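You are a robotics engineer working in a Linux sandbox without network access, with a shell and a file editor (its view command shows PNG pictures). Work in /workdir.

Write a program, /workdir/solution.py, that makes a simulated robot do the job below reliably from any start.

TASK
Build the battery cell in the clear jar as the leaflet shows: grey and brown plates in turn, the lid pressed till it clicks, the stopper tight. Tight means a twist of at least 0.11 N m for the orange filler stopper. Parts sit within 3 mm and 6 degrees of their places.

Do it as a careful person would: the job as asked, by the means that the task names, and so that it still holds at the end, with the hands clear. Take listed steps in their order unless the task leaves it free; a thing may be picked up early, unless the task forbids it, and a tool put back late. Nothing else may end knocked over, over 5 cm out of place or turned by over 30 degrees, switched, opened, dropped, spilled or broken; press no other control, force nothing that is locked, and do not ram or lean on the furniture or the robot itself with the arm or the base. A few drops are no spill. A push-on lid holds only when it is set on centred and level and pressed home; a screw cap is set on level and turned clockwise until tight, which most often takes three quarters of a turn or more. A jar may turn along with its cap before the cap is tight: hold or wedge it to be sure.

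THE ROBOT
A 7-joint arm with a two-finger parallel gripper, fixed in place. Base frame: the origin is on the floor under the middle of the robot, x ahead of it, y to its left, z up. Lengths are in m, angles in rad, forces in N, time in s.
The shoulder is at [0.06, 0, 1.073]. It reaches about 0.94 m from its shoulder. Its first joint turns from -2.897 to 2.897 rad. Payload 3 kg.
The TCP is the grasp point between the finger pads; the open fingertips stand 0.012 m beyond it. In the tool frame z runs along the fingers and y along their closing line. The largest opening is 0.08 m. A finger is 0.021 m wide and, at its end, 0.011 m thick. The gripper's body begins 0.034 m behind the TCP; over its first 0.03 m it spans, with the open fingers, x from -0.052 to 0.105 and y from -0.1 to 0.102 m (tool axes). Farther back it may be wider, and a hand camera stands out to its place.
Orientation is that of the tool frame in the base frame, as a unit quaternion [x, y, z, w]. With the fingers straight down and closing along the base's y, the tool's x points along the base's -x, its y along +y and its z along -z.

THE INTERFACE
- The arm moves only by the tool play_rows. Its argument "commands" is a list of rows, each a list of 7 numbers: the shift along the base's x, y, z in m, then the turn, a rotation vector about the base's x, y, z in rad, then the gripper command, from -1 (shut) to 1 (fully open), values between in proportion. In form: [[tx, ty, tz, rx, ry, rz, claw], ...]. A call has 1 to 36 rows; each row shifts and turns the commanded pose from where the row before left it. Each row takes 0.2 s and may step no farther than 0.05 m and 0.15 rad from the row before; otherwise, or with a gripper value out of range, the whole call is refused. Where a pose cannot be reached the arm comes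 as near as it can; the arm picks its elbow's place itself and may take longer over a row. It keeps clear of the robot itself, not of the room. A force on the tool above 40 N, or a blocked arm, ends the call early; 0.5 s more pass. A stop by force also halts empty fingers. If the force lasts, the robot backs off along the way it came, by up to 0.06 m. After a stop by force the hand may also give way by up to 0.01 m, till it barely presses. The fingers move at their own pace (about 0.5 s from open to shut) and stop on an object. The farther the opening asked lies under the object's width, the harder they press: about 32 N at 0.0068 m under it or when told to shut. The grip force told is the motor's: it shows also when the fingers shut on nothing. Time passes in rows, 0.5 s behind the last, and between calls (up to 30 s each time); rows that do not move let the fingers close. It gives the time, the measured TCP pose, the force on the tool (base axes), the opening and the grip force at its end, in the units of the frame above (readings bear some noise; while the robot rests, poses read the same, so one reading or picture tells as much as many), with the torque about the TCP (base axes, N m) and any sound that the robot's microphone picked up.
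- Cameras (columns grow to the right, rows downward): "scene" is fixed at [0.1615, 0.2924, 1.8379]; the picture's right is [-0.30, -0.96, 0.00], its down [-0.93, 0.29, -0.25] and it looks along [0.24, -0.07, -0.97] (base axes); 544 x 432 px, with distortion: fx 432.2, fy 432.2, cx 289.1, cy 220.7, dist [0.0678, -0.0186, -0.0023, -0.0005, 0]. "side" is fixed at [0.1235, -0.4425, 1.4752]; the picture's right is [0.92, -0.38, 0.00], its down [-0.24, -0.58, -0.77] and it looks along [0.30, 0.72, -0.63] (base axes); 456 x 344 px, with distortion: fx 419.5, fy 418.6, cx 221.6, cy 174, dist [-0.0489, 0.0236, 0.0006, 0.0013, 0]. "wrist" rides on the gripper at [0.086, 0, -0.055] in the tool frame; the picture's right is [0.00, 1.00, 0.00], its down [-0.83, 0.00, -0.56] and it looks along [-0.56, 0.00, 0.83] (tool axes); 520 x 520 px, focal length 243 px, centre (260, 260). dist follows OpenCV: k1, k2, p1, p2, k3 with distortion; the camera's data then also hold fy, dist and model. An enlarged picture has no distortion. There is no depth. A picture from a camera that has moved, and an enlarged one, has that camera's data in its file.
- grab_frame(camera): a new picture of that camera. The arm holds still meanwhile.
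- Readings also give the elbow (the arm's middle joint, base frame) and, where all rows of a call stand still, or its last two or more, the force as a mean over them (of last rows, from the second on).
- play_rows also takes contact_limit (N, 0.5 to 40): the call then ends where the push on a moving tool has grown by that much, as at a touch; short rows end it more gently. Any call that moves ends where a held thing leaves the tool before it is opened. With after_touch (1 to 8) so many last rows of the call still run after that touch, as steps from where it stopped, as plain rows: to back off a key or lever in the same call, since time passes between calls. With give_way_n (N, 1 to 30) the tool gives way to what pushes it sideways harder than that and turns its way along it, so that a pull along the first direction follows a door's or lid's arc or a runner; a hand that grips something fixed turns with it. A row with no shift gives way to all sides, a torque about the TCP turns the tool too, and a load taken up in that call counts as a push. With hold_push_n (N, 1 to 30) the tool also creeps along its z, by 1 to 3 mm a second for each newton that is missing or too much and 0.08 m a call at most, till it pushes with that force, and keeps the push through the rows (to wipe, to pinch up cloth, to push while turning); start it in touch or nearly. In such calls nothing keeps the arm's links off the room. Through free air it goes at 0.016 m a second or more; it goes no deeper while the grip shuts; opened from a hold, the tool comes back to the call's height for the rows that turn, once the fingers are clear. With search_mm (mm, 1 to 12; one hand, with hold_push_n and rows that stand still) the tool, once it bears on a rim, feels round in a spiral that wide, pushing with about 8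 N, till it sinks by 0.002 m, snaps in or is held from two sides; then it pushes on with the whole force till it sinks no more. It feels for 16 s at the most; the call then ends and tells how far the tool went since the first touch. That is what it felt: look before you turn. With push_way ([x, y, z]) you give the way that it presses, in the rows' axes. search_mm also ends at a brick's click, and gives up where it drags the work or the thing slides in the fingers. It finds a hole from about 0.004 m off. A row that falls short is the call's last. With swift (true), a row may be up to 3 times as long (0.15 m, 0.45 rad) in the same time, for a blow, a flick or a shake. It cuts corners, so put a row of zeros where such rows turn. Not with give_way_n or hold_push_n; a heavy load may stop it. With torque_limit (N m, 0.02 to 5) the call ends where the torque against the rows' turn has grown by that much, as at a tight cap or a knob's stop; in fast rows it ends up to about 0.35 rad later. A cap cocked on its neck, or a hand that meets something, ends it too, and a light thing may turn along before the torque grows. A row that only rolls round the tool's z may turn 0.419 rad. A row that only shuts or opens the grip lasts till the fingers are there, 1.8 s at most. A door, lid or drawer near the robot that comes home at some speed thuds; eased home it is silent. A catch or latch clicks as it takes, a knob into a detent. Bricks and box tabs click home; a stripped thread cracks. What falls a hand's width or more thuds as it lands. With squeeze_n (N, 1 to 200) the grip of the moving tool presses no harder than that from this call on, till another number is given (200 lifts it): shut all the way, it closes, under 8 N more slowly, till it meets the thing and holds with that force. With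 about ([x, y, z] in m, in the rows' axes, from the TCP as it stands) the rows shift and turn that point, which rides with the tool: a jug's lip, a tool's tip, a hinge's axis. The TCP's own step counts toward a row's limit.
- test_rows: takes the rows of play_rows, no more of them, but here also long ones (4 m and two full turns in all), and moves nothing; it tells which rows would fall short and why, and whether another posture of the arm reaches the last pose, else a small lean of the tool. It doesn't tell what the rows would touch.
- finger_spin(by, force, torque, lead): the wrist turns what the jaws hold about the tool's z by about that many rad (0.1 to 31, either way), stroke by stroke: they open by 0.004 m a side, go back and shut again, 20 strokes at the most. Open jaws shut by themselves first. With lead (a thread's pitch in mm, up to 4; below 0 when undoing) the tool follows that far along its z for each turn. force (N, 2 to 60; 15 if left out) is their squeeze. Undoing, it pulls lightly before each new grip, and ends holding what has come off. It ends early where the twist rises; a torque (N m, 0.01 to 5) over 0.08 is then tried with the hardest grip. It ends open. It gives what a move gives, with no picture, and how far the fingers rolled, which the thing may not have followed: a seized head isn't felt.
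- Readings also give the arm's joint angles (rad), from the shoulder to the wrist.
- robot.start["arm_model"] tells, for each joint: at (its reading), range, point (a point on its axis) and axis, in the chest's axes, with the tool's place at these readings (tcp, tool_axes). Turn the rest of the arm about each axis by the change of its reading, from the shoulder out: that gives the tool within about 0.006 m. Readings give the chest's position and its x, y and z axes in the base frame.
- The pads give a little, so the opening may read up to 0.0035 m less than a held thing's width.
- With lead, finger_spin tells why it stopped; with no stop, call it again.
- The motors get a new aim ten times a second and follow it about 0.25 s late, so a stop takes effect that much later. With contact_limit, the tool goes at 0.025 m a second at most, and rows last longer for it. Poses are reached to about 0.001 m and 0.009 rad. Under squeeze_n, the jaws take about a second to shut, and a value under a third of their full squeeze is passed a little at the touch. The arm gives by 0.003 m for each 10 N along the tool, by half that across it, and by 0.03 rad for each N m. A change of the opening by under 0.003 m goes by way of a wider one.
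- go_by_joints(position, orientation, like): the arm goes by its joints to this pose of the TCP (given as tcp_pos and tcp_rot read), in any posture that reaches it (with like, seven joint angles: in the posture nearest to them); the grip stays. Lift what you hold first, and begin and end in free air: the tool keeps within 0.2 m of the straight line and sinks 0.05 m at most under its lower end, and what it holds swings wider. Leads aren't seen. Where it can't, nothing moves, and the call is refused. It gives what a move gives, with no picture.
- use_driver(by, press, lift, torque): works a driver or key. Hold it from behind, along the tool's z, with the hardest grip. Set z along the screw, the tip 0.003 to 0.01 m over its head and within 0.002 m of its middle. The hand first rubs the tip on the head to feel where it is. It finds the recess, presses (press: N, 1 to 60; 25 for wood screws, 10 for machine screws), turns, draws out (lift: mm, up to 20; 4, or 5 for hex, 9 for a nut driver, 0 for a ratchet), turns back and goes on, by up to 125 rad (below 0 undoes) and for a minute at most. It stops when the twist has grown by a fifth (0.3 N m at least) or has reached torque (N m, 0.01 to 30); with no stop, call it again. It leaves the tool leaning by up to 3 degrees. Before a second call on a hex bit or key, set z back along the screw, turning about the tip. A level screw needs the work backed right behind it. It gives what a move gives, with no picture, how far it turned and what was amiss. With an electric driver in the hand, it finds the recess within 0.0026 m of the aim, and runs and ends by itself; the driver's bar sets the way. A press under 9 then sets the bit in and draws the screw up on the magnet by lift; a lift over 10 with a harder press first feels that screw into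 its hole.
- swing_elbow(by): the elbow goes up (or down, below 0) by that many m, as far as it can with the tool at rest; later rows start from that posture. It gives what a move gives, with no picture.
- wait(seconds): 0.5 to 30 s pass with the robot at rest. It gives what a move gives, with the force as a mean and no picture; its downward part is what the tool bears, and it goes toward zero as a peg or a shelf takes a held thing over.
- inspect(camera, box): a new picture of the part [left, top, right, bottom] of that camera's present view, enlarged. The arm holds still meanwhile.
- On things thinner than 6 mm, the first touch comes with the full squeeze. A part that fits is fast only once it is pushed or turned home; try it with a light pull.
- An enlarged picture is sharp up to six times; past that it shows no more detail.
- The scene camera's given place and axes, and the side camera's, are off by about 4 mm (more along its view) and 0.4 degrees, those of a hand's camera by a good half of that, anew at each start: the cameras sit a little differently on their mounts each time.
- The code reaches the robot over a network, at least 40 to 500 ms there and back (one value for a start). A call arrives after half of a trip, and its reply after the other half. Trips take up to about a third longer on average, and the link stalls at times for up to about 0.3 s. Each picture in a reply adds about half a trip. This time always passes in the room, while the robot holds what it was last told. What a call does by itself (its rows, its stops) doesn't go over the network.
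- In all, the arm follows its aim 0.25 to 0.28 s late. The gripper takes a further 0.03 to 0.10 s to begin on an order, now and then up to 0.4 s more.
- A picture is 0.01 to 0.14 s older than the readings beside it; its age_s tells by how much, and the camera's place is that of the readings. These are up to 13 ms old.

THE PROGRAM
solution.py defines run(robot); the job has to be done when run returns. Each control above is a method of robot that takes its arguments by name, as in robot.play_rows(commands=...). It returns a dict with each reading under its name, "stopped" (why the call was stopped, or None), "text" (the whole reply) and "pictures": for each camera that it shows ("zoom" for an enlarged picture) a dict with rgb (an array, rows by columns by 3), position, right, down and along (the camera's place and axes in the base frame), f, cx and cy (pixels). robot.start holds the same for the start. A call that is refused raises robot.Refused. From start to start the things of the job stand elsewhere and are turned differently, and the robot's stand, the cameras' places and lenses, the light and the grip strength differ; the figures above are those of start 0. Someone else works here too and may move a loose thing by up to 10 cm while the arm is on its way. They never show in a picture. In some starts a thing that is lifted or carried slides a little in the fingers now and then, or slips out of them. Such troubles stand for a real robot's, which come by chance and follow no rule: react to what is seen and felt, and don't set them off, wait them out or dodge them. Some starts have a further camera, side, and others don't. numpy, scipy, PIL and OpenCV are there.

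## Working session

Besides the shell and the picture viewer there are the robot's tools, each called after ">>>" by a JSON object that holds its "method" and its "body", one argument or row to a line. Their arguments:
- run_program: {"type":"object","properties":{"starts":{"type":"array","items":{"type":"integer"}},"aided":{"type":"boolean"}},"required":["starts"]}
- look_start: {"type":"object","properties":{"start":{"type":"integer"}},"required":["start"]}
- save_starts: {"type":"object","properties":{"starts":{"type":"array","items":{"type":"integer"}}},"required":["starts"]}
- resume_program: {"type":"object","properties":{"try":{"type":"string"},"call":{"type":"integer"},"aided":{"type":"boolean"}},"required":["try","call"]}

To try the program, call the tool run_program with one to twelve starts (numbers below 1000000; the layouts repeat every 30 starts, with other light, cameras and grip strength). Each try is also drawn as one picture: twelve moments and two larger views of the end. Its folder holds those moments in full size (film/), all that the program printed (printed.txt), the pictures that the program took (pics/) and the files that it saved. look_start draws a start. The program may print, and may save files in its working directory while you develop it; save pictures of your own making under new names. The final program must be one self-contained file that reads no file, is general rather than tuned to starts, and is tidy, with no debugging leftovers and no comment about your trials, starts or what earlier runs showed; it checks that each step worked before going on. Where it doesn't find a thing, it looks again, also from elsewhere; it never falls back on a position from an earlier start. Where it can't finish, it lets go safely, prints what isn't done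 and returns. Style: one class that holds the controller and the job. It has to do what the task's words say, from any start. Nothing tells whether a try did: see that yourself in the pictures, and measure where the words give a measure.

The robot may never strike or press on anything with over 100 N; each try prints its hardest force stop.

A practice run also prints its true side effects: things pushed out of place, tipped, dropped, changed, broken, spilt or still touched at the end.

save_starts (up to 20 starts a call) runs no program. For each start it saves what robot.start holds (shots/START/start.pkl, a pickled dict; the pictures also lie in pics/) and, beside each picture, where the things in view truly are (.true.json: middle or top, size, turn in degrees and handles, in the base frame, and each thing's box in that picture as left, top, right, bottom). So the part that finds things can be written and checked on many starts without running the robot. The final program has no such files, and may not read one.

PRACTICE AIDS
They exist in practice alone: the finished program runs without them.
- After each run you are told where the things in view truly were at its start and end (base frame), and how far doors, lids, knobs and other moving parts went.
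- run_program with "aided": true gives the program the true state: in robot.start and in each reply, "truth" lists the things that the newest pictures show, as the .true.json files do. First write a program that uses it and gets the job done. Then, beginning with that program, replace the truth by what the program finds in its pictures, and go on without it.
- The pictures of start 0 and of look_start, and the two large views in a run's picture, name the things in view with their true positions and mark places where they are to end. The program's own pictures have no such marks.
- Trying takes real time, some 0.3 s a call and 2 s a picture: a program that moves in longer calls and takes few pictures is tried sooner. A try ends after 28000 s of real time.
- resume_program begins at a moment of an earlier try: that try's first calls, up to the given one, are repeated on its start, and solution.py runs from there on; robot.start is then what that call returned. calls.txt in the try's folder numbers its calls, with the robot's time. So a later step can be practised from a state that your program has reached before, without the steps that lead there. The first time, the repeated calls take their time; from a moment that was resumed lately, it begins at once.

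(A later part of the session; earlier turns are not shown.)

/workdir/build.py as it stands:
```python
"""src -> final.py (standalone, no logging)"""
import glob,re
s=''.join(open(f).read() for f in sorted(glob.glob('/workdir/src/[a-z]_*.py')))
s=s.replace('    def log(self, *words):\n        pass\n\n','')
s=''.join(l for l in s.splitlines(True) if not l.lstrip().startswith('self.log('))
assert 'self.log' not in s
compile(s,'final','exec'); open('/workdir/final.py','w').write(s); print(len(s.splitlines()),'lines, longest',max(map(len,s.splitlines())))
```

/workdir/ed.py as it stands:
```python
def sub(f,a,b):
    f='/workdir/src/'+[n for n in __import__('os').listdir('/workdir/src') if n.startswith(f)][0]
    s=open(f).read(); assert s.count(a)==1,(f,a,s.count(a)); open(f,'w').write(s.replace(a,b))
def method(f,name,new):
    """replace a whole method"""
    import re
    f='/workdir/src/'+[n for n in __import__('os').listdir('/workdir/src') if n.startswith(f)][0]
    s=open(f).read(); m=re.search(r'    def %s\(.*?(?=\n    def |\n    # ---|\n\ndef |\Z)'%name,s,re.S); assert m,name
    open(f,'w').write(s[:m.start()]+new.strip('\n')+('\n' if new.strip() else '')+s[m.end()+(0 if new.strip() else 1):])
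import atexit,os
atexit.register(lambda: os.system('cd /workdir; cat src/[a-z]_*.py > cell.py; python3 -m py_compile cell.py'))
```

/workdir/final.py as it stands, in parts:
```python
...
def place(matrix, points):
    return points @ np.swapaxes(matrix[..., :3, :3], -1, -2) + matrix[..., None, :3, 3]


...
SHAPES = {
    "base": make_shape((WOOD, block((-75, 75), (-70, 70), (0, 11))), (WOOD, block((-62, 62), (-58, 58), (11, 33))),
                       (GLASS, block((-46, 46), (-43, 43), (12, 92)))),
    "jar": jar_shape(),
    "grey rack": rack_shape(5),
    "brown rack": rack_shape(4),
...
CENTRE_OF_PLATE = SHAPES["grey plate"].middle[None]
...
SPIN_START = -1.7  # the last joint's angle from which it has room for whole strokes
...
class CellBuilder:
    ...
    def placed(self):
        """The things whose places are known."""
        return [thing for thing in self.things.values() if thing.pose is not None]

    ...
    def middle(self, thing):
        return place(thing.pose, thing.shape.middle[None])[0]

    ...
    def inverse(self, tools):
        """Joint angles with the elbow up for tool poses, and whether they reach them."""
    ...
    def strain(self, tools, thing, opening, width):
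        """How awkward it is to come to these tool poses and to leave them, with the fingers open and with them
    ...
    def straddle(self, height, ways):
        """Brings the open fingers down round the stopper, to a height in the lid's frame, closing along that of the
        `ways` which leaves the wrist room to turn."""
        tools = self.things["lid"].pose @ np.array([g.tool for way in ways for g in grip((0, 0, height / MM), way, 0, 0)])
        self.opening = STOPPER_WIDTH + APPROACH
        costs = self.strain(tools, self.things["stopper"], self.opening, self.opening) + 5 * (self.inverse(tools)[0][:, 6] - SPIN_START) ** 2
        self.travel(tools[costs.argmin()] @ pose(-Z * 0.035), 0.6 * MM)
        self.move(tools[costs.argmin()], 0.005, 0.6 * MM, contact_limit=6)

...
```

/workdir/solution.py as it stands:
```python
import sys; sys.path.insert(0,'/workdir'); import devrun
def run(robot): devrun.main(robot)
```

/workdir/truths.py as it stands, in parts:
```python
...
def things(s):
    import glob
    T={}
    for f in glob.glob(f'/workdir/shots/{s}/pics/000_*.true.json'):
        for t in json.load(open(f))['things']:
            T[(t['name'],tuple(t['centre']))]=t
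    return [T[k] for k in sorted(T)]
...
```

```bash
cd /workdir; cat src/e_find.py | grep -v "^ *self.log("
```

```text
    # ------------------------------------------------------------------ finding things

    def look(self, thing=None, margin=0.015):
        """A picture from the wrist camera, enlarged round a thing if one is given."""
        if thing is not None:
            self.wrist.given = self.tool @ self.mount
            pixels, depth = self.project(self.wrist, place(thing.pose, thing.shape.corners))
            size = self.wrist.rgb.shape[0]
            half = min(max(np.ptp(pixels, axis=0).max() / 2 + margin * self.wrist.f / depth.mean(), 44), size / 2)
            centre = np.clip((pixels.min(0) + pixels.max(0)) / 2, half, size - half)
            box = [int(edge) for edge in (*(centre - half), *(centre + half))]
            view = self.view_of(self.robot.inspect(camera="wrist", box=box)["pictures"]["zoom"])
        else:
            view = self.view_of(self.robot.grab_frame(camera="wrist")["pictures"]["wrist"])
        self.tool = view.given @ np.linalg.inv(self.mount)
        return view

    def bearing(self, point):
        return np.arctan2(*(point - self.shoulder)[1::-1])

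    def face(self, point, distance, heading, lean=0.0):
        """Takes the camera to look at a point, as nearly as it can from this distance, heading and lean."""
        changes = np.array(list(product(range(-90, 91, 15), range(-45, 16, 15), (0, 0.03, 0.07, 0.12))))
        changes = changes[np.argsort((changes / [40, 20, 0.04]) ** 2 @ np.ones(3))]
        tools = np.array([pose(turn=Z * (heading + turn * DEG)) @ pose(turn=Y * (lean + tip * DEG)) @ DOWN for turn, tip, _ in changes])
        cameras = tools @ self.mount
        tools[:, :3, 3] = point - cameras[:, :3, 3] - cameras[:, :3, 2] * (distance + changes[:, 2:])
        for some in np.array_split(tools, 8):
            joints, reachable = self.inverse(some)
            for tool in some[reachable & (self.gaps(some, joints) > 0.03)][:3]:
                if self.route(tool, 0.025):
                    return self.travel(tool, 0.01)
        raise RuntimeError("there is no place to look from")

    def learn_table_shade(self, view):
        """Colours are judged against the table's: it is the bluest large surface in sight."""
        logs = np.log(view.rgb[:330].reshape(-1, 3) + 4)
        blueness = logs[:, 2] - logs[:, 1]
        blue = blueness > np.quantile(blueness, 0.9) - 0.025
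        self.table_shade = np.median(logs[blue], axis=0)

    def work_bearing(self):
        """The direction in which the wooden fixtures stand, from the scene camera."""
        view = self.view_of(self.robot.start["pictures"]["scene"])
        self.learn_table_shade(view)
        view.hand = []
        seen = self.evidence(view, [])
        wood = cv2.erode(np.uint8(seen.gain[1:-1, 1:-1, WOOD] > 0.5), np.ones((2, 2))).ravel() > 0
        if wood.sum() < 20:
            return self.work
        eye, rays = self.rays(view, seen.pixels[wood])
        return self.bearing(np.mean(eye + rays * (self.table - eye[2]) / rays[:, 2:], axis=0))

    def overview(self, turns, radius=0.42):
        """Wide pictures of the table from high up, at these bearings from the middle of the work."""
        views = []
        for bearing in self.work + np.array(turns):
            above = self.shoulder + [radius * np.cos(bearing), radius * np.sin(bearing), 0.07]
            self.travel(pose(above, Z * bearing) @ DOWN, 0.01)
            views.append(self.look())
        return views

    def samples(self, thing, view):
        """Pixels strewn over a thing, the colours that the models put there, and whether nothing hides the thing there."""
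        pixels = self.project(view, place(thing.pose, thing.shape.spots))[0].round()
        pixels = pixels[np.all((pixels >= 0) & (pixels < view.rgb.shape[1::-1]), axis=1)]
        _, colour, _, owner = self.trace(view, pixels, [thing] + [other for other in self.placed() if other is not thing])
        return pixels.astype(int), colour, owner == 0

    def plausible(self, thing, views):
        """Whether a fair part of the thing shows in some view, and it is neither in the table,
        nor in another part's place, nor behind the leaflet."""
        if thing.kind in GRIPS and lowest(thing.shape, thing.pose) < self.table - 6 * MM:
            return False
        for other in self.placed():
            x, y, _ = place(np.linalg.inv(other.pose), self.middle(thing)[None])[0]
            if other.kind == "leaflet" and other is not thing and y > 0 and abs(x) < other.shape.corners[:, 0].max() + 0.03:
                return False
            if other.kind in GRIPS and other is not thing and np.linalg.norm(self.middle(other) - self.middle(thing)) < 6 * MM:
                return False
        return max(self.samples(thing, view)[2].sum() for view in views) > 0.25 * len(thing.shape.spots)

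    def judge(self, thing, views):
        """The share of the thing's pixels that have the colour they should have; 0 if red and blue are swapped."""
        agreement, marks = [[0]], [[0]]
        for view in views:
            pixels, colour, shown = self.samples(thing, view)
            (column, row), colour = pixels[shown & (colour < ANY)].T, colour[shown & (colour < ANY)]
            chance = self.chances(view.rgb[row, column])
            chance[:, CREAM] = np.maximum(chance[:, CREAM], 0.7 * chance[:, BROWN])  # cream looks brown in shade
            agreement.append(chance[np.arange(len(row)), colour])
            marks += [(chance[:, own] - chance[:, other])[colour == own] for own, other in ((RED, BLUE), (BLUE, RED))]
        return np.concatenate(agreement).mean() * (np.concatenate(marks).mean() > -0.1)

    def find(self, thing, views, rests, near=None, hints=()):
        """Gives the thing the pose that suits the views best, of those hunted and those hinted at.
        Returns its merit, 0 if none will do."""
        thing.pose = None
        maps = [self.evidence(view, self.placed()) for view in views]
        found, slack = [], max(thing.shape.radius / 12, 5 * MM)
        for thing.pose in [*hints, *self.hunt(thing.shape, maps, rests, near)]:
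            support = self.fit(thing, views, spread(slack / MM, 0.5, 0.01, 5) if rests else spread(5, 5, 8, 8), 1.2 * slack)
            (gathered,), (most,) = self.colour_score(thing.shape, thing.pose[None], maps, by_pixels=not rests)
            share = self.judge(thing, views)
            gathered = max(gathered, most * (support * share - 0.25))  # clear edges make up for doubtful colours
            if gathered > 0.15 * most and support > 0.38 and share > 0.3 and self.plausible(thing, views):
                found.append(SimpleNamespace(pose=thing.pose, middle=self.middle(thing), gathered=gathered,
                                             merit=(gathered / most + 2 * support) / 3))
        for entry in found:
            nearby = [other.gathered for other in found if np.linalg.norm(other.middle - entry.middle) < thing.shape.radius]
            entry.merit *= (entry.gathered / max(nearby)) ** 0.35 * (entry.gathered / max(other.gathered for other in found)) ** 0.15
        best = max(found, key=lambda entry: entry.merit, default=SimpleNamespace(pose=None, merit=0))
        thing.pose = best.pose
        return best.merit

    def must_find(self, thing, views):
        """Finds a fixture, if need be with further pictures from elsewhere."""
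        for turns, radius in (((), 0), ((-0.3, 0.3), 0.55), ((-1, 0, 1), 0.42)):
            views += self.overview(turns, radius)
            if self.find(thing, views, RESTS[thing.kind]):
                return
        raise RuntimeError(f"the {thing.name} is not to be seen")

    def survey(self):
        """Finds everything on the table, and measures the jar and the camera's mount closely."""
        self.things = {}
        self.work = self.work_bearing()
        views = self.overview((-0.5, 0, 0.5))
        all_views = views + self.overview((0.4, 0, -0.4), 0.62)
        self.learn_table_shade(views[1])
        self.find(self.add("leaflet", "leaflet"), all_views, RESTS["leaflet"])
        racks = [self.add(kind, kind) for kind in ("brown rack", "grey rack")]
        for rack in racks:
            rack.shape = self.loaded_shape(rack, self.slots(rack))
            self.must_find(rack, views)
        self.must_find(self.add("base", "base"), views)
        self.measure_jar()
        for rack in racks:
            self.stock(rack)
        loose = [self.add(kind, kind) for kind in ("lid", "stopper", "rest", "long strap", "short strap")]
        for thing in loose * 2:  # each is easier to tell once the others are known
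            self.find(thing, all_views, RESTS[thing.kind], hints=[] if thing.pose is None else [thing.pose])
        self.chart_table(all_views)
        stopper = self.things["stopper"]
        if 0 < self.from_jar(stopper) < 0.135:
            self.study(stopper)
        for thing in self.things.values():
            if thing.pose is None and thing.kind in GRIPS:
                self.search(thing, [])
        return True

    def chart_table(self, views):
        """Notes points of the table within reach, how far each is from the edge, and how far it is bare round each."""
        ticks = np.arange(-1.2, 1.2, 0.01)
        grid = np.stack(np.meshgrid(ticks, ticks, [self.table]), -1)[:, :, 0]
        bare = np.zeros(grid.shape[:2], np.uint8)
        for view in views:
            column, row = np.moveaxis(self.project(view, grid)[0].clip(-1, len(view.rgb)).astype(int) + 1, -1, 0)
            bare |= np.pad(self.chances(view.rgb)[..., TABLE], 1)[row, column] > 0.8
        bare = 0.01 * cv2.distanceTransform(bare, cv2.DIST_L2, 3)
        edges = ConvexHull(grid[bare > 0.025, :2]).equations
        grid, bare = grid[::2, ::2], bare[::2, ::2]
        from_edge = 0.02 - (grid[..., :2] @ edges[:, :2].T + edges[:, 2]).max(-1)
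        useful = (from_edge > 0.03) & (np.linalg.norm((grid - self.shoulder)[..., :2], axis=-1) < 0.8)
        self.chart = grid[useful], from_edge[useful], bare[useful]

    def measure_jar(self):
        base = self.things["base"]
        jar = self.add("jar", "jar", base.pose @ pose(12 * MM * Z))
        target = self.middle(jar) + 0.02 * Z
        sides = [jar.pose @ pose(turn=Z * quarter * np.pi / 2) for quarter in range(4)]
        facing = max((np.arctan2(side[1, 1], side[0, 1]) for side in sides), key=lambda a: np.cos(a - self.bearing(target)))
        views = []
        for stations in (((-70, 0), (0, -25), (0, 25), (70, 0)), ((130, 0), (180, 0))):
            for turn, lean in stations:
                self.face(target, 0.17, facing + turn * DEG, lean * DEG)
                views.append(self.look(jar))
            gathered, most = self.colour_score(jar.shape, np.array(sides), [self.evidence(view, []) for view in views])
            jar.pose = sides[gathered.argmax()]
            if (gathered / most)[gathered.argmax()] > 0.1:
                break
        base.pose = jar.pose @ pose(-12 * MM * Z)
        self.fit(base, views, spread(5, 3, 0.01, 2), 10 * MM, calibrate=True)
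        jar.pose = base.pose @ pose(12 * MM * Z)
        support = self.fit(jar, views, spread(1.5, 2, 0.02, 1), 2.5 * MM, calibrate=True)
        if support < 0.4:
            raise RuntimeError("the jar can't be measured")
        self.jar_home = jar.pose
        base.pose = jar.pose @ pose(-12 * MM * Z)
        for thing in self.placed():
            if thing is not jar and thing is not base:
                thing.pose = shifted(thing.pose, Z * (base.pose[2, 3] - self.table))
        self.table = base.pose[2, 3]
        self.work = self.bearing(target)

    def slots(self, rack):
        """The poses of plates in a rack, in its frame."""
        count = round(np.ptp(SHAPES[rack.kind].corners[:, 1]) / 0.04)
        return [pose([0, 0.04 * (k - (count - 1) / 2), 0.006]) for k in range(count)]

    def loaded_shape(self, rack, plates):
        """A rack together with plates at these poses in it."""
        solids = SHAPES[rack.kind.replace("rack", "plate")].solids
        return make_shape(*SHAPES[rack.kind].solids,
                          *[(colour, place(at, corners * MM) / MM) for at in plates for colour, corners in solids])

    def stock(self, rack):
        """Looks closely at a rack and enters its plates."""
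        middle = self.middle(rack)
        heading = min((np.arctan2(*(rack.pose[1::-1, 1] * side)) for side in (1, -1)), key=lambda a: -np.cos(a - self.bearing(middle)))
        self.face(middle, 0.28, heading)
        close = [self.look(rack)]
        flips = np.array([rack.pose, rack.pose @ pose(turn=Z * np.pi)])
        supports = []
        for k in (0, 1):
            rack.pose = flips[k]
            supports.append(self.fit(rack, close, spread(5, 0.5, 0.05, 2), 8 * MM) + self.judge(rack, close))
            flips[k] = rack.pose
        rack.pose, rack.shape = flips[np.argmax(supports)], SHAPES[rack.kind]
        kind = rack.kind.replace("rack", "plate")
        for number, slot in enumerate(self.slots(rack), 1):
            plate = self.add(f"{kind} {number}", kind, rack.pose @ slot)
            plate.rack, plate.slot = rack, slot

    def confirm(self, thing, doubt, reach, earlier=()):
        """Takes a picture of a thing where it should be and refines its pose, also by `earlier` views.
        Returns the view, or None if the thing isn't there."""
        before, view = thing.pose, self.look(thing)
        support = self.fit(thing, [view], doubt, reach)
        share = self.judge(thing, [view])
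        if support < 0.35 or share < 0.4:
            thing.pose = before
            return None
        if earlier:
            self.fit(thing, [view, *earlier], doubt, 2 * MM)
        self.refit(self.things["jar"], view)
        return view

    def refit(self, thing, view):
        """Follows a thing that may have shifted a little, as the jar does in its base."""
        last = thing.pose
        if thing.kind == "jar":
            thing.pose = self.jar_home
        clues = self.edge_clues(thing, view, 2 * MM)
        if not clues or len(clues.points) < 60 or self.fit(thing, [view], spread(0.6, 0.05, 0.01, 0.5), 2 * MM) < 0.45:
            thing.pose = last

    def views_round(self, point, distance, thing=None):
        """Pictures of a place from three sides."""
        views = []
        for turn in (-55, 0, 55):
            self.face(point, distance, self.bearing(point) + turn * DEG)
            views.append(self.look(thing, 0.04))
        return views

    def vacant(self, thing, slots, room):
        """Those of the slots that have no other plate within `room`."""
        taken = np.array([place(other.pose, CENTRE_OF_PLATE)[0] for other in self.placed() if "plate" in other.kind and other is not thing] + [-Z])
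        return [slot for slot in slots if np.linalg.norm(taken - place(self.where(slot), CENTRE_OF_PLATE), axis=1).min() > room]

    def free_slots(self, thing):
        """The berths that a plate's rack has free."""
        if "plate" not in thing.kind:
            return []
        rack = self.things[thing.kind.replace("plate", "rack")]
        return self.vacant(thing, [berth for slot in self.slots(rack) for berth in berths(rack.name, slot[:3, 3] / MM, 0, 20, 2)], 0.02)

    def recognise(self, plate, views):
        """Whether a plate stands in a slot. Little of its colour shows there, so this goes by its edges."""
        found = []
        for slot in self.free_slots(plate) + self.vacant(plate, JAR_SLOTS, 4 * MM):
            plate.pose = self.where(slot)
            found.append((self.fit(plate, views, spread(0.8, 0.5, 1, 0.8), 2.5 * MM) * self.judge(plate, views), plate.pose))
        clarity, plate.pose = max(found, key=lambda entry: entry[0])
        return clarity > 0.52

    def locate(self, thing, views, near, hints=()):
        """Finds a thing however it lies; the postures in which it can rest on the table are favoured."""
        if "plate" in thing.kind and self.recognise(thing, views):
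            return True
        found = [(self.find(thing, views, None, near, hints), thing.pose)]
        found += [(self.find(thing, views, [rest], near) * 1.04, thing.pose) for rest in RESTS[thing.kind]]
        thing.pose = max(found, key=lambda entry: entry[0])[1]
        return thing.pose is not None

    def study(self, thing):
        """Looks at a thing closely to tell how it lies. The lid is so nearly square that it is tried both ways."""
        middle = self.middle(thing)
        hints = [thing.pose @ pose(turn=Z * turn * DEG) for turn in ((0, 90) if thing.kind == "lid" else (0,))]
        return self.locate(thing, self.views_round(middle, 0.22, thing), (middle, 0.06), hints)

    def follow_rack(self, rack):
        """Finds a rack anew with the plates that stand in it. True if it has been moved."""
        plates, before = [thing for thing in self.things.values() if thing.rack is rack], rack.pose
        views = self.views_round(self.middle(rack), 0.38)
        for plate in plates:
            plate.pose = None
        rack.shape = self.loaded_shape(rack, [plate.slot for plate in plates])
        if not self.find(rack, views, RESTS[rack.kind], (before[:3, 3], 0.15), [before]):
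            rack.pose = before
        if rack.pose[:3, 0] @ before[:3, 0] < 0:
            rack.pose = rack.pose @ pose(turn=Z * np.pi)
        rack.shape = SHAPES[rack.kind]
        for plate in plates:
            plate.pose = rack.pose @ plate.slot
        return np.abs(place(rack.pose, rack.shape.corners) - place(before, rack.shape.corners)).max() > 4 * MM

    def search(self, thing, seats):
        """Finds a thing that is not where it was: first round its last place, then all over the table."""
        self.set_opening(max(self.opening, 0.03))
        if thing.rack and self.follow_rack(thing.rack):
            return
        thing.rack = thing.pose = None
        if thing.last is not None:
            hints = [at for at in map(self.where, seats[:2]) if np.linalg.norm((at[:3, 3] - thing.last)[:2]) < 0.06]
            views = self.views_round(np.r_[thing.last[:2], self.table + 0.04], 0.33)
            if self.locate(thing, views, (thing.last, 0.2), hints) and self.study(thing):
                return
        for turns, radius in (((-0.6, 0, 0.6), 0.42), ((0.45, 0, -0.45), 0.62), ((-1.1, 0, 1.1), 0.5)):
            if self.locate(thing, self.overview(turns, radius), None) and self.study(thing):
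                return
        raise RuntimeError(f"the {thing.name} is not to be seen")
```

```bash
cd /workdir; cat > /tmp/e.py <<'E'
from ed import *
sub('e','''        taken = np.array([place(other.pose, CENTRE_OF_PLATE)[0] for other in self.placed() if "plate" in other.kind and other is not thing] + [-Z])
''','''        taken = np.array([self.middle(other) for other in self.placed() if "plate" in other.kind and other is not thing] + [-Z])
''')
sub('f','''        costs = self.strain(tools, self.things["stopper"], self.opening, self.opening) + 5 * (self.inverse(tools)[0][:, 6] - SPIN_START) ** 2
''','''        costs = self.strain(tools, self.things["stopper"], self.opening, self.opening)
        costs += 5 * (self.inverse(tools)[0][:, 6] - SPIN_START) ** 2
''')
E
python3 - < /tmp/e.py
sed -i "s|^assert 'self.log' not in s|s=s.replace('        self.force = np.array(reply.get(\"mean force\") or reply[\"force\"])\\\\n','')\nassert 'self.log' not in s and 'self.force' not in s|" build.py; python3 build.py; python3 - <<'E'
import final,numpy as np
print(final.SHAPES['grey plate'].middle,final.SHAPES['brown plate'].middle)
E
cp final.py solution.py; cp final.py final_044.py; rm -rf /tmp/src_044; cp -r src /tmp/src_044; grep -n "#" solution.py | cut -c1-170
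```

```text
1637 lines, longest 138
[0.     0.     0.0475] [0.     0.     0.0475]
241:FINGER = make_shape((ANY, block((-9, 9), (0, 16.5), (-6, 12))), *SHANK)  # what it hides in a picture
248:# Tint (red over green, blue over green, brightness; as logarithms, against the table's) of each colour.
250:    ((0.02, -0.012, -0.25), (0.03, 0.022, 0.4)),  # table
251:    ((0.365, -0.475, -0.45), (0.035, 0.055, 0.35)),  # wood
252:    ((0.135, -0.1, -0.65), (0.03, 0.025, 0.45)),  # lead
253:    ((0.12, -0.08, -1.25), (0.028, 0.024, 0.38)),  # black
254:    ((0.48, -0.33, -1.25), (0.05, 0.04, 0.35)),  # brown
255:    ((0.185, -0.21, -0.15), (0.035, 0.028, 0.33)),  # cream
256:    ((1.2, -0.21, -0.55), (0.22, 0.06, 0.3)),  # red
257:    ((-0.27, 0.38, -0.52), (0.1, 0.1, 0.3)),  # blue
258:    ((0.76, -0.88, -0.42), (0.06, 0.12, 0.3)))]  # orange
259:CRUISE = 0.09  # longer ways keep above all that stands this high, known or not
260:HOVER = 0.075  # the hand first stops this far before a grasp
261:APPROACH, RELEASE = 14 * MM, 7 * MM  # the fingers open by this much more than a part is wide
262:TABLE_HEIGHT = 0.74  # a first guess; the close look at the jar measures it
263:# Balls round the arm: back along the tool and radius; back along the forearm, out along the wrist's axis and radius.
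268:# How a thing can rest on the table, as turns from upright.
275:# How a part may be set down to be taken anew. An overturned lid is righted by way of its side.
314:# Less certain grips, for parts that have fallen over or lie where the usual grips don't reach them.
350:# The parts in the leaflet's order, each with its seats. The plates go from the back slot to the front one.
357:ATTEMPTS, COLLISIONS = 16, 4  # the job is given up after so many tries at one step, or collisions in all
358:TWIST, PITCH = 0.16, 3  # the stopper is turned until this torque (N m); its thread's pitch (mm)
360:SPIN_START = -1.7  # the last joint's angle from which it has room for whole strokes
361:SCREWED_DOWN = 49 * MM  # a tight stopper stands no higher over the lid's rim
362:LOOSE_SQUEEZES = (10, 7, 5, 4)  # N: enough to hold a part, too little to keep it from swinging
363:AWKWARD = 5  # a grip that strains more is avoided if there is another way
364:DETOUR = 6  # the cost of setting a part down to take it anew, as against the strain of a grip
421:    # ------------------------------------------------------------------ the arm
593:    # ------------------------------------------------------------------ seeing
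637:        agreement[..., LEAD] = np.maximum(agreement[..., LEAD], 0.7 * agreement[..., BLACK])  # lead looks black in shade
747:        expected[glassy] = np.maximum(expected[glassy], chance[glassy, CREAM, None])  # glass looks milky
750:        gain[blended, LEAD] = np.minimum(gain[blended, LEAD], 0)  # any outline against the table looks grey
838:    # ------------------------------------------------------------------ finding things
927:            chance[:, CREAM] = np.maximum(chance[:, CREAM], 0.7 * chance[:, BROWN])  # cream looks brown in shade
942:            gathered = max(gathered, most * (support * share - 0.25))  # clear edges make up for doubtful colours
978:        for thing in loose * 2:  # each is easier to tell once the others are known
1161:    # ------------------------------------------------------------------ planning grasps
1280:        for other in self.placed():  # a thing that fell may have pushed the loose parts beside it
1288:    # ------------------------------------------------------------------ handling parts
1434:                self.squeeze(4)  # so that it can settle on its thread without prying at the lid
1447:                return True  # its thread has caught
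1490:    # ------------------------------------------------------------------ the job
```

>>> {"method": "run_program", "body": {
  "starts": [20,21,22,23,24,25,26,27,28,29]
}}

```text
start 20: the program ran to its end; ended at 554 s after 262 calls; force stops 0; side effects: none; picture: runs/044_start20/film.png
truly, at the start (base frame, m): grey negative plate middle [0.411, 0.525, 0.794], turned -105.0 degrees; grey negative plate middle [0.45, 0.514, 0.794], turned -105.0 degrees; grey negative plate middle [0.488, 0.504, 0.794], turned -105.0 degrees; grey negative plate middle [0.527, 0.493, 0.794], turned -105.0 degrees; grey negative plate middle [0.566, 0.482, 0.794], turned -105.0 degrees; long post strap middle [0.684, 0.511, 0.758], turned -149.0 degrees; brown positive plate middle [0.401, 0.046, 0.794], turned -121.0 degrees; brown positive plate middle [0.435, 0.026, 0.794], turned -121.0 degrees; brown positive plate middle [0.47, 0.006, 0.794], turned -121.0 degrees; brown positive plate middle [0.504, -0.015, 0.794], turned -121.0 degrees; short post strap middle [0.731, 0.095, 0.758], turned -84.0 degrees; black cell lid middle [0.698, 0.314, 0.767], turned 15.0 degrees; orange filler stopper middle [0.678, 0.425, 0.754], turned 96.0 degrees; brown plate board middle [0.453, 0.016, 0.753], turned -121.0 degrees; clear cell jar middle [0.51, 0.25, 0.792], turned -90.0 degrees; vent rest middle [0.655, 0.17, 0.748], turned -90.0 degrees
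truly, at the end (base frame, m): grey negative plate middle [0.542, 0.249, 0.808], turned -90.0 degrees; grey negative plate middle [0.526, 0.249, 0.808], turned -90.0 degrees; grey negative plate middle [0.51, 0.249, 0.808], turned -90.0 degrees; grey negative plate middle [0.494, 0.249, 0.808], turned -90.0 degrees; grey negative plate middle [0.478, 0.25, 0.808], turned -90.0 degrees; long post strap middle [0.51, 0.274, 0.867], turned -90.0 degrees; brown positive plate middle [0.533, 0.25, 0.808], turned -90.0 degrees; brown positive plate middle [0.517, 0.249, 0.808], turned -90.0 degrees; brown positive plate middle [0.501, 0.249, 0.808], turned -90.0 degrees; brown positive plate middle [0.486, 0.25, 0.808], turned -90.0 degrees; short post strap middle [0.509, 0.225, 0.867], turned -90.0 degrees; black cell lid middle [0.51, 0.25, 0.854], turned -91.0 degrees; orange filler stopper middle [0.509, 0.25, 0.887], turned 110.0 degrees; clear cell jar middle [0.51, 0.25, 0.792], turned -90.0 degrees; brown plate board middle [0.453, 0.016, 0.753], turned -121.0 degrees
The cell is built.

start 21: the program ran to its end; ended at 612 s after 271 calls; force stops 0; side effects: none; picture: runs/044_start21/film.png
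truly, at the start (base frame, m): grey negative plate middle [0.481, 0.519, 0.794], turned -109.0 degrees; grey negative plate middle [0.519, 0.506, 0.794], turned -109.0 degrees; grey negative plate middle [0.557, 0.493, 0.794], turned -109.0 degrees; grey negative plate middle [0.595, 0.481, 0.794], turned -109.0 degrees; grey negative plate middle [0.632, 0.468, 0.794], turned -109.0 degrees; long post strap middle [0.742, 0.553, 0.758], turned -33.0 degrees; brown positive plate middle [0.592, 0.06, 0.794], turned -75.0 degrees; brown positive plate middle [0.631, 0.07, 0.794], turned -75.0 degrees; brown positive plate middle [0.669, 0.08, 0.794], turned -75.0 degrees; brown positive plate middle [0.708, 0.09, 0.794], turned -75.0 degrees; short post strap middle [0.418, 0.027, 0.758], turned 167.0 degrees; black cell lid middle [0.747, 0.393, 0.767], turned 2.0 degrees; orange filler stopper middle [0.432, 0.288, 0.754], turned -141.0 degrees; clear cell jar middle [0.56, 0.3, 0.792], turned -90.0 degrees; vent rest middle [0.705, 0.22, 0.748], turned -90.0 degrees; brown plate board middle [0.65, 0.075, 0.753], turned -75.0 degrees
truly, at the end (base frame, m): grey negative plate middle [0.592, 0.3, 0.808], turned -90.0 degrees; grey negative plate middle [0.576, 0.3, 0.808], turned -90.0 degrees; grey negative plate middle [0.56, 0.3, 0.808], turned -90.0 degrees; grey negative plate middle [0.544, 0.3, 0.808], turned -90.0 degrees; grey negative plate middle [0.528, 0.3, 0.808], turned -90.0 degrees; long post strap middle [0.561, 0.325, 0.867], turned 90.0 degrees; brown positive plate middle [0.584, 0.299, 0.808], turned -90.0 degrees; brown positive plate middle [0.568, 0.299, 0.808], turned -90.0 degrees; brown positive plate middle [0.552, 0.3, 0.808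], turned -90.0 degrees; brown positive plate middle [0.536, 0.299, 0.808], turned -90.0 degrees; short post strap middle [0.56, 0.275, 0.867], turned -91.0 degrees; black cell lid middle [0.56, 0.3, 0.854], turned -90.0 degrees; orange filler stopper middle [0.56, 0.3, 0.887], turned -58.0 degrees; clear cell jar middle [0.56, 0.3, 0.792], turned -90.0 degrees
Trying again, as the grey plate 5 slipped out of the fingers.
The cell is built.

start 22: the program ran to its end; ended at 1100 s after 445 calls; force stops 1, the hardest at 40 N; side effects: none; picture: runs/044_start22/film.png
truly, at the start (base frame, m): grey negative plate middle [0.064, 0.541, 0.794], turned -56.0 degrees; grey negative plate middle [0.097, 0.563, 0.794], turned -56.0 degrees; grey negative plate middle [0.131, 0.586, 0.794], turned -56.0 degrees; grey negative plate middle [0.164, 0.608, 0.794], turned -56.0 degrees; grey negative plate middle [0.197, 0.63, 0.794], turned -56.0 degrees; long post strap middle [0.285, 0.736, 0.758], turned -68.0 degrees; brown positive plate middle [0.432, 0.198, 0.794], turned -57.0 degrees; brown positive plate middle [0.466, 0.22, 0.794], turned -57.0 degrees; brown positive plate middle [0.499, 0.243, 0.794], turned -57.0 degrees; brown positive plate middle [0.532, 0.265, 0.794], turned -57.0 degrees; short post strap middle [0.578, 0.417, 0.758], turned -89.0 degrees; black cell lid middle [0.36, 0.646, 0.767], turned 46.0 degrees; orange filler stopper middle [0.277, 0.549, 0.754], turned -75.0 degrees; grey plate board middle [0.131, 0.586, 0.753], turned -56.0 degrees; clear cell jar middle [0.325, 0.467, 0.792], turned -45.0 degrees
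truly, at the end (base frame, m): grey negative plate middle [0.348, 0.489, 0.808], turned -45.0 degrees; grey negative plate middle [0.337, 0.477, 0.808], turned -45.0 degrees; grey negative plate middle [0.325, 0.466, 0.808], turned -45.0 degrees; grey negative plate middle [0.314, 0.454, 0.808], turned -45.0 degrees; grey negative plate middle [0.303, 0.443, 0.808], turned -45.0 degrees; long post strap middle [0.307, 0.483, 0.867], turned -45.0 degrees; brown positive plate middle [0.342, 0.483, 0.808], turned -45.0 degrees; brown positive plate middle [0.331, 0.472, 0.808], turned -45.0 degrees; brown positive plate middle [0.319, 0.461, 0.808], turned -45.0 degrees; brown positive plate middle [0.308, 0.45, 0.808], turned -45.0 degrees; short post strap middle [0.343, 0.448, 0.867], turned -46.0 degrees; black cell lid middle [0.325, 0.466, 0.854], turned -45.0 degrees; orange filler stopper middle [0.325, 0.466, 0.887], turned 138.0 degrees; clear cell jar middle [0.325, 0.466, 0.792], turned -45.0 degrees
Trying again, as the stopper can't be taken as it lies.
Trying again, as the stopper can't be taken as it lies.
Trying again, as the stopper can't be taken as it lies.
Trying again, as the stopper can't be taken as it lies.
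Trying again, as the stopper can't be taken as it lies.
Trying again, as the stopper can't be taken as it lies.
Trying again, as the stopper had to be laid down.
The cell is built.

start 23: the program ran to its end; ended at 542 s after 262 calls; force stops 0; side effects: none; picture: runs/044_start23/film.png
truly, at the start (base frame, m): grey negative plate middle [0.047, 0.531, 0.794], turned -59.0 degrees; grey negative plate middle [0.081, 0.552, 0.794], turned -59.0 degrees; grey negative plate middle [0.116, 0.573, 0.794], turned -59.0 degrees; grey negative plate middle [0.15, 0.593, 0.794], turned -59.0 degrees; grey negative plate middle [0.184, 0.614, 0.794], turned -59.0 degrees; long post strap middle [0.166, 0.839, 0.758], turned 154.0 degrees; brown positive plate middle [0.47, 0.319, 0.794], turned -25.0 degrees; brown positive plate middle [0.487, 0.355, 0.794], turned -25.0 degrees; brown positive plate middle [0.504, 0.391, 0.794], turned -25.0 degrees; brown positive plate middle [0.521, 0.427, 0.794], turned -25.0 degrees; short post strap middle [0.265, 0.338, 0.758], turned 88.0 degrees; black cell lid middle [0.325, 0.624, 0.767], turned 123.0 degrees; orange filler stopper middle [0.384, 0.252, 0.754], turned 44.0 degrees; clear cell jar middle [0.255, 0.467, 0.792], turned -45.0 degrees; grey plate board middle [0.116, 0.573, 0.753], turned -59.0 degrees
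truly, at the end (base frame, m): grey negative plate middle [0.277, 0.49, 0.808], turned -45.0 degrees; grey negative plate middle [0.267, 0.478, 0.808], turned -45.0 degrees; grey negative plate middle [0.255, 0.467, 0.808], turned -45.0 degrees; grey negative plate middle [0.244, 0.456, 0.808], turned -45.0 degrees; grey negative plate middle [0.232, 0.445, 0.808], turned -45.0 degrees; long post strap middle [0.238, 0.485, 0.867], turned 135.0 degrees; brown positive plate middle [0.272, 0.484, 0.808], turned -45.0 degrees; brown positive plate middle [0.261, 0.472, 0.808], turned -45.0 degrees; brown positive plate middle [0.25, 0.461, 0.808], turned -45.0 degrees; brown positive plate middle [0.238, 0.449, 0.808], turned -45.0 degrees; short post strap middle [0.273, 0.45, 0.867], turned 135.0 degrees; black cell lid middle [0.255, 0.467, 0.854], turned -45.0 degrees; orange filler stopper middle [0.255, 0.468, 0.887], turned 109.0 degrees; clear cell jar middle [0.255, 0.467, 0.792], turned -45.0 degrees; grey plate board middle [0.116, 0.573, 0.753], turned -59.0 degrees
The cell is built.

start 24: the program ran to its end; ended at 646 s after 263 calls; force stops 0; side effects: none; picture: runs/044_start24/film.png
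truly, at the start (base frame, m): grey negative plate middle [0.419, 0.484, 0.794], turned -103.0 degrees; grey negative plate middle [0.458, 0.475, 0.794], turned -103.0 degrees; grey negative plate middle [0.497, 0.466, 0.794], turned -103.0 degrees; grey negative plate middle [0.536, 0.457, 0.794], turned -103.0 degrees; grey negative plate middle [0.575, 0.448, 0.794], turned -103.0 degrees; long post strap middle [0.595, 0.335, 0.758], turned 90.0 degrees; brown positive plate middle [0.65, -0.026, 0.794], turned -89.0 degrees; brown positive plate middle [0.69, -0.025, 0.794], turned -89.0 degrees; brown positive plate middle [0.73, -0.025, 0.794], turned -89.0 degrees; brown positive plate middle [0.77, -0.025, 0.794], turned -89.0 degrees; short post strap middle [0.57, -0.078, 0.758], turned 125.0 degrees; black cell lid middle [0.728, 0.292, 0.767], turned 45.0 degrees; orange filler stopper middle [0.424, 0.344, 0.754], turned 35.0 degrees; clear cell jar middle [0.56, 0.2, 0.792], turned -90.0 degrees; grey plate board middle [0.497, 0.466, 0.753], turned -103.0 degrees
truly, at the end (base frame, m): grey negative plate middle [0.592, 0.2, 0.808], turned -90.0 degrees; grey negative plate middle [0.576, 0.201, 0.808], turned -90.0 degrees; grey negative plate middle [0.56, 0.201, 0.808], turned -90.0 degrees; grey negative plate middle [0.544, 0.2, 0.808], turned -90.0 degrees; grey negative plate middle [0.528, 0.201, 0.808], turned -90.0 degrees; long post strap middle [0.56, 0.226, 0.867], turned 89.0 degrees; brown positive plate middle [0.584, 0.201, 0.808], turned -90.0 degrees; brown positive plate middle [0.568, 0.2, 0.808], turned -90.0 degrees; brown positive plate middle [0.552, 0.201, 0.808], turned -90.0 degrees; brown positive plate middle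 [0.536, 0.2, 0.808], turned -90.0 degrees; short post strap middle [0.56, 0.175, 0.867], turned 90.0 degrees; black cell lid middle [0.56, 0.2, 0.853], turned -90.0 degrees; orange filler stopper middle [0.56, 0.2, 0.887], turned 9.0 degrees; clear cell jar middle [0.56, 0.2, 0.792], turned -90.0 degrees
The cell is built.

start 25: the program ran to its end; ended at 546 s after 260 calls; force stops 0; side effects: none; picture: runs/044_start25/film.png
truly, at the start (base frame, m): grey negative plate middle [0.151, 0.465, 0.794], turned -17.0 degrees; grey negative plate middle [0.163, 0.503, 0.794], turned -17.0 degrees; grey negative plate middle [0.175, 0.541, 0.794], turned -17.0 degrees; grey negative plate middle [0.187, 0.579, 0.794], turned -17.0 degrees; grey negative plate middle [0.199, 0.617, 0.794], turned -17.0 degrees; long post strap middle [0.097, 0.834, 0.758], turned 128.0 degrees; brown positive plate middle [0.464, 0.217, 0.794], turned -55.0 degrees; brown positive plate middle [0.497, 0.24, 0.794], turned -55.0 degrees; brown positive plate middle [0.529, 0.263, 0.794], turned -55.0 degrees; brown positive plate middle [0.562, 0.286, 0.794], turned -55.0 degrees; short post strap middle [0.549, 0.43, 0.758], turned 96.0 degrees; black cell lid middle [0.374, 0.671, 0.767], turned 69.0 degrees; orange filler stopper middle [0.414, 0.544, 0.754], turned -104.0 degrees; brown plate board middle [0.513, 0.251, 0.753], turned -55.0 degrees
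truly, at the end (base frame, m): grey negative plate middle [0.349, 0.489, 0.808], turned -45.0 degrees; grey negative plate middle [0.337, 0.477, 0.808], turned -45.0 degrees; grey negative plate middle [0.326, 0.466, 0.808], turned -45.0 degrees; grey negative plate middle [0.314, 0.455, 0.808], turned -45.0 degrees; grey negative plate middle [0.303, 0.444, 0.808], turned -45.0 degrees; long post strap middle [0.309, 0.484, 0.867], turned 135.0 degrees; brown positive plate middle [0.343, 0.483, 0.808], turned -45.0 degrees; brown positive plate middle [0.331, 0.472, 0.808], turned -45.0 degrees; brown positive plate middle [0.32, 0.461, 0.808], turned -45.0 degrees; brown positive plate middle [0.308, 0.45, 0.808], turned -45.0 degrees; short post strap middle [0.343, 0.449, 0.867], turned 134.0 degrees; black cell lid middle [0.325, 0.466, 0.854], turned -45.0 degrees; orange filler stopper middle [0.325, 0.466, 0.887], turned 135.0 degrees; clear cell jar middle [0.325, 0.466, 0.792], turned -45.0 degrees; grey plate board middle [0.175, 0.541, 0.753], turned -17.0 degrees
The cell is built.

start 26: the program ran to its end; ended at 605 s after 281 calls; force stops 0; side effects: none; picture: runs/044_start26/film.png
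truly, at the start (base frame, m): grey negative plate middle [0.005, 0.695, 0.794], turned -29.0 degrees; grey negative plate middle [0.024, 0.73, 0.794], turned -29.0 degrees; grey negative plate middle [0.044, 0.765, 0.794], turned -29.0 degrees; grey negative plate middle [0.063, 0.8, 0.794], turned -29.0 degrees; grey negative plate middle [0.083, 0.835, 0.794], turned -29.0 degrees; long post strap middle [0.127, 0.676, 0.758], turned -63.0 degrees; brown positive plate middle [0.37, 0.452, 0.794], turned -76.0 degrees; brown positive plate middle [0.409, 0.461, 0.794], turned -76.0 degrees; brown positive plate middle [0.448, 0.471, 0.794], turned -76.0 degrees; brown positive plate middle [0.487, 0.481, 0.794], turned -76.0 degrees; short post strap middle [0.595, 0.308, 0.758], turned -20.0 degrees; black cell lid middle [0.292, 0.799, 0.767], turned 153.0 degrees; orange filler stopper middle [0.137, 0.575, 0.754], turned 179.0 degrees; clear cell jar middle [0.255, 0.608, 0.792], turned -45.0 degrees; brown plate board middle [0.429, 0.466, 0.753], turned -76.0 degrees
truly, at the end (base frame, m): grey negative plate middle [0.277, 0.63, 0.808], turned -45.0 degrees; grey negative plate middle [0.266, 0.619, 0.808], turned -45.0 degrees; grey negative plate middle [0.255, 0.607, 0.808], turned -45.0 degrees; grey negative plate middle [0.244, 0.596, 0.808], turned -45.0 degrees; grey negative plate middle [0.232, 0.585, 0.808], turned -45.0 degrees; long post strap middle [0.238, 0.625, 0.867], turned -45.0 degrees; brown positive plate middle [0.272, 0.624, 0.808], turned -45.0 degrees; brown positive plate middle [0.261, 0.613, 0.808], turned -45.0 degrees; brown positive plate middle [0.249, 0.601, 0.808], turned -45.0 degrees; brown positive plate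 middle [0.238, 0.591, 0.808], turned -45.0 degrees; short post strap middle [0.273, 0.59, 0.867], turned -46.0 degrees; black cell lid middle [0.255, 0.608, 0.854], turned -45.0 degrees; orange filler stopper middle [0.255, 0.607, 0.887], turned -98.0 degrees; clear cell jar middle [0.254, 0.608, 0.792], turned -45.0 degrees
The cell is built.

start 27: the program ran to its end; ended at 591 s after 279 calls; force stops 0; side effects: none; picture: runs/044_start27/film.png
truly, at the start (base frame, m): grey negative plate middle [0.358, 0.357, 0.794], turned -94.0 degrees; grey negative plate middle [0.398, 0.354, 0.794], turned -94.0 degrees; grey negative plate middle [0.438, 0.351, 0.794], turned -94.0 degrees; grey negative plate middle [0.477, 0.348, 0.794], turned -94.0 degrees; grey negative plate middle [0.517, 0.345, 0.794], turned -94.0 degrees; long post strap middle [0.47, 0.55, 0.758], turned -156.0 degrees; brown positive plate middle [0.498, -0.098, 0.794], turned -107.0 degrees; brown positive plate middle [0.537, -0.11, 0.794], turned -107.0 degrees; brown positive plate middle [0.575, -0.121, 0.794], turned -107.0 degrees; brown positive plate middle [0.613, -0.133, 0.794], turned -107.0 degrees; short post strap middle [0.379, -0.077, 0.758], turned 117.0 degrees; black cell lid middle [0.63, 0.266, 0.767], turned -62.0 degrees; orange filler stopper middle [0.619, 0.144, 0.754], turned 107.0 degrees; clear cell jar middle [0.46, 0.1, 0.792], turned -90.0 degrees; vent rest middle [0.605, 0.02, 0.748], turned -90.0 degrees; brown plate board middle [0.556, -0.116, 0.753], turned -107.0 degrees
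truly, at the end (base frame, m): grey negative plate middle [0.492, 0.099, 0.808], turned -90.0 degrees; grey negative plate middle [0.476, 0.099, 0.808], turned -90.0 degrees; grey negative plate middle [0.46, 0.1, 0.808], turned -90.0 degrees; grey negative plate middle [0.444, 0.1, 0.808], turned -90.0 degrees; grey negative plate middle [0.427, 0.1, 0.808], turned -90.0 degrees; long post strap middle [0.46, 0.124, 0.867], turned 90.0 degrees; brown positive plate middle [0.483, 0.099, 0.808], turned -90.0 degrees; brown positive plate middle [0.467, 0.099, 0.808], turned -90.0 degrees; brown positive plate middle [0.452, 0.1, 0.808], turned -90.0 degrees; brown positive plate middle [0.435, 0.1, 0.808], turned -90.0 degrees; short post strap middle [0.46, 0.074, 0.867], turned 89.0 degrees; black cell lid middle [0.46, 0.1, 0.854], turned -90.0 degrees; orange filler stopper middle [0.46, 0.1, 0.887], turned 160.0 degrees; clear cell jar middle [0.46, 0.1, 0.792], turned -90.0 degrees; vent rest middle [0.605, 0.02, 0.748], turned -90.0 degrees
Trying again, as the lid slipped out of the fingers.
The cell is built.

start 28: the program ran to its end; ended at 531 s after 272 calls; force stops 0; side effects: none; picture: runs/044_start28/film.png
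truly, at the start (base frame, m): grey negative plate middle [0.54, 0.44, 0.794], turned -90.0 degrees; grey negative plate middle [0.58, 0.44, 0.794], turned -90.0 degrees; grey negative plate middle [0.62, 0.44, 0.794], turned -90.0 degrees; grey negative plate middle [0.66, 0.44, 0.794], turned -90.0 degrees; grey negative plate middle [0.7, 0.44, 0.794], turned -90.0 degrees; long post strap middle [0.576, 0.537, 0.758], turned -68.0 degrees; brown positive plate middle [0.51, -0.006, 0.794], turned -81.0 degrees; brown positive plate middle [0.549, 0.0, 0.794], turned -81.0 degrees; brown positive plate middle [0.589, 0.007, 0.794], turned -81.0 degrees; brown positive plate middle [0.628, 0.013, 0.794], turned -81.0 degrees; short post strap middle [0.522, -0.117, 0.758], turned -73.0 degrees; black cell lid middle [0.781, 0.292, 0.767], turned 25.0 degrees; orange filler stopper middle [0.686, -0.223, 0.754], turned -36.0 degrees; brown plate board middle [0.569, 0.003, 0.753], turned -81.0 degrees; clear cell jar middle [0.61, 0.2, 0.792], turned -90.0 degrees
truly, at the end (base frame, m): grey negative plate middle [0.642, 0.2, 0.808], turned -90.0 degrees; grey negative plate middle [0.626, 0.2, 0.808], turned -90.0 degrees; grey negative plate middle [0.61, 0.2, 0.808], turned -90.0 degrees; grey negative plate middle [0.594, 0.201, 0.808], turned -90.0 degrees; grey negative plate middle [0.578, 0.2, 0.808], turned -90.0 degrees; long post strap middle [0.61, 0.226, 0.867], turned -90.0 degrees; brown positive plate middle [0.634, 0.2, 0.808], turned -90.0 degrees; brown positive plate middle [0.618, 0.201, 0.808], turned -90.0 degrees; brown positive plate middle [0.602, 0.2, 0.808], turned -90.0 degrees; brown positive plate middle [0.586, 0.2, 0.808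], turned -90.0 degrees; short post strap middle [0.61, 0.176, 0.867], turned -91.0 degrees; black cell lid middle [0.61, 0.2, 0.854], turned -90.0 degrees; orange filler stopper middle [0.61, 0.2, 0.887], turned 40.0 degrees; clear cell jar middle [0.61, 0.2, 0.792], turned -90.0 degrees; brown plate board middle [0.569, 0.003, 0.753], turned -81.0 degrees
The cell is built.

start 29: the program ran to its end; ended at 587 s after 295 calls; force stops 0; side effects: none; picture: runs/044_start29/film.png
truly, at the start (base frame, m): grey negative plate middle [0.018, 0.501, 0.794], turned -42.0 degrees; grey negative plate middle [0.044, 0.531, 0.794], turned -42.0 degrees; grey negative plate middle [0.071, 0.561, 0.794], turned -42.0 degrees; grey negative plate middle [0.098, 0.59, 0.794], turned -42.0 degrees; grey negative plate middle [0.125, 0.62, 0.794], turned -42.0 degrees; long post strap middle [-0.092, 0.773, 0.758], turned -62.0 degrees; brown positive plate middle [0.323, 0.201, 0.794], turned -36.0 degrees; brown positive plate middle [0.346, 0.233, 0.794], turned -36.0 degrees; brown positive plate middle [0.37, 0.266, 0.794], turned -36.0 degrees; brown positive plate middle [0.393, 0.298, 0.794], turned -36.0 degrees; short post strap middle [0.592, 0.405, 0.758], turned 67.0 degrees; black cell lid middle [0.19, 0.34, 0.767], turned 55.0 degrees; orange filler stopper middle [0.365, 0.642, 0.754], turned 134.0 degrees; grey plate board middle [0.071, 0.561, 0.753], turned -42.0 degrees; clear cell jar middle [0.255, 0.467, 0.792], turned -45.0 degrees
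truly, at the end (base frame, m): grey negative plate middle [0.278, 0.489, 0.808], turned -45.0 degrees; grey negative plate middle [0.267, 0.478, 0.808], turned -45.0 degrees; grey negative plate middle [0.255, 0.467, 0.808], turned -45.0 degrees; grey negative plate middle [0.243, 0.456, 0.808], turned -45.0 degrees; grey negative plate middle [0.233, 0.444, 0.808], turned -45.0 degrees; long post strap middle [0.237, 0.484, 0.867], turned -45.0 degrees; brown positive plate middle [0.271, 0.484, 0.808], turned -45.0 degrees; brown positive plate middle [0.26, 0.473, 0.808], turned -45.0 degrees; brown positive plate middle [0.249, 0.461, 0.808], turned -45.0 degrees; brown positive plate middle [0.238, 0.45, 0.808], turned -45.0 degrees; short post strap middle [0.272, 0.45, 0.867], turned 134.0 degrees; black cell lid middle [0.255, 0.467, 0.853], turned -45.0 degrees; orange filler stopper middle [0.255, 0.467, 0.887], turned 173.0 degrees; clear cell jar middle [0.255, 0.467, 0.792], turned -45.0 degrees; brown plate board middle [0.358, 0.249, 0.753], turned -36.0 degrees
The cell is built.
```

View /workdir/runs/044_start22/film.png

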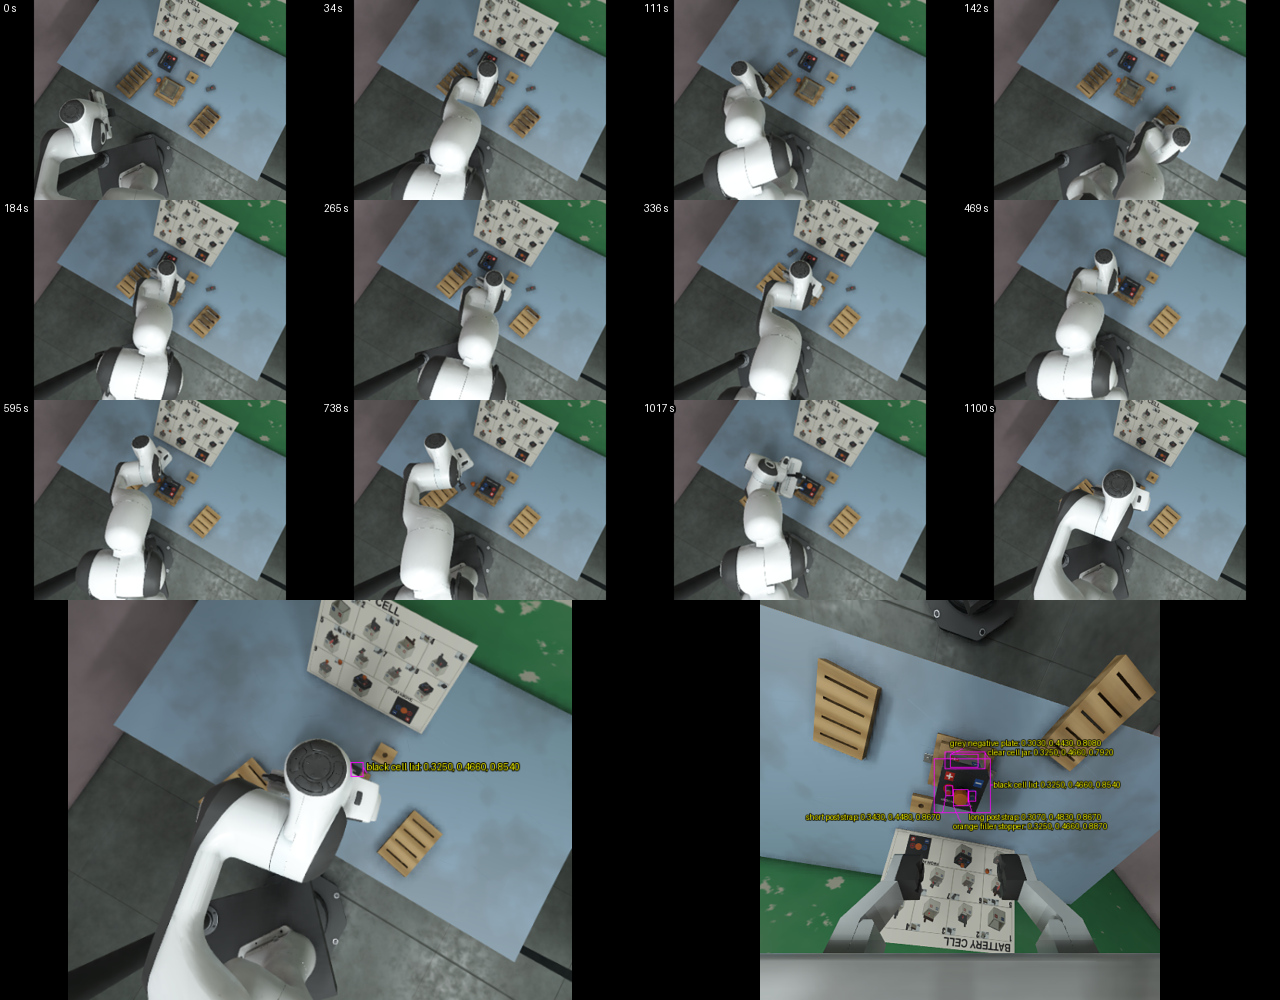

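```bash
cd /workdir; sed -n 1,130p runs/044_start22/calls.txt | cut -c1-110 | grep -n -i "stop\|force\|limit" | head -40; head -5 runs/044_start22/calls.txt
```

```text
1 1.4 s swing_elbow
2 5.4 s play_rows
3 5.5 s grab_frame
4 8.0 s play_rows
5 8.1 s grab_frame
```

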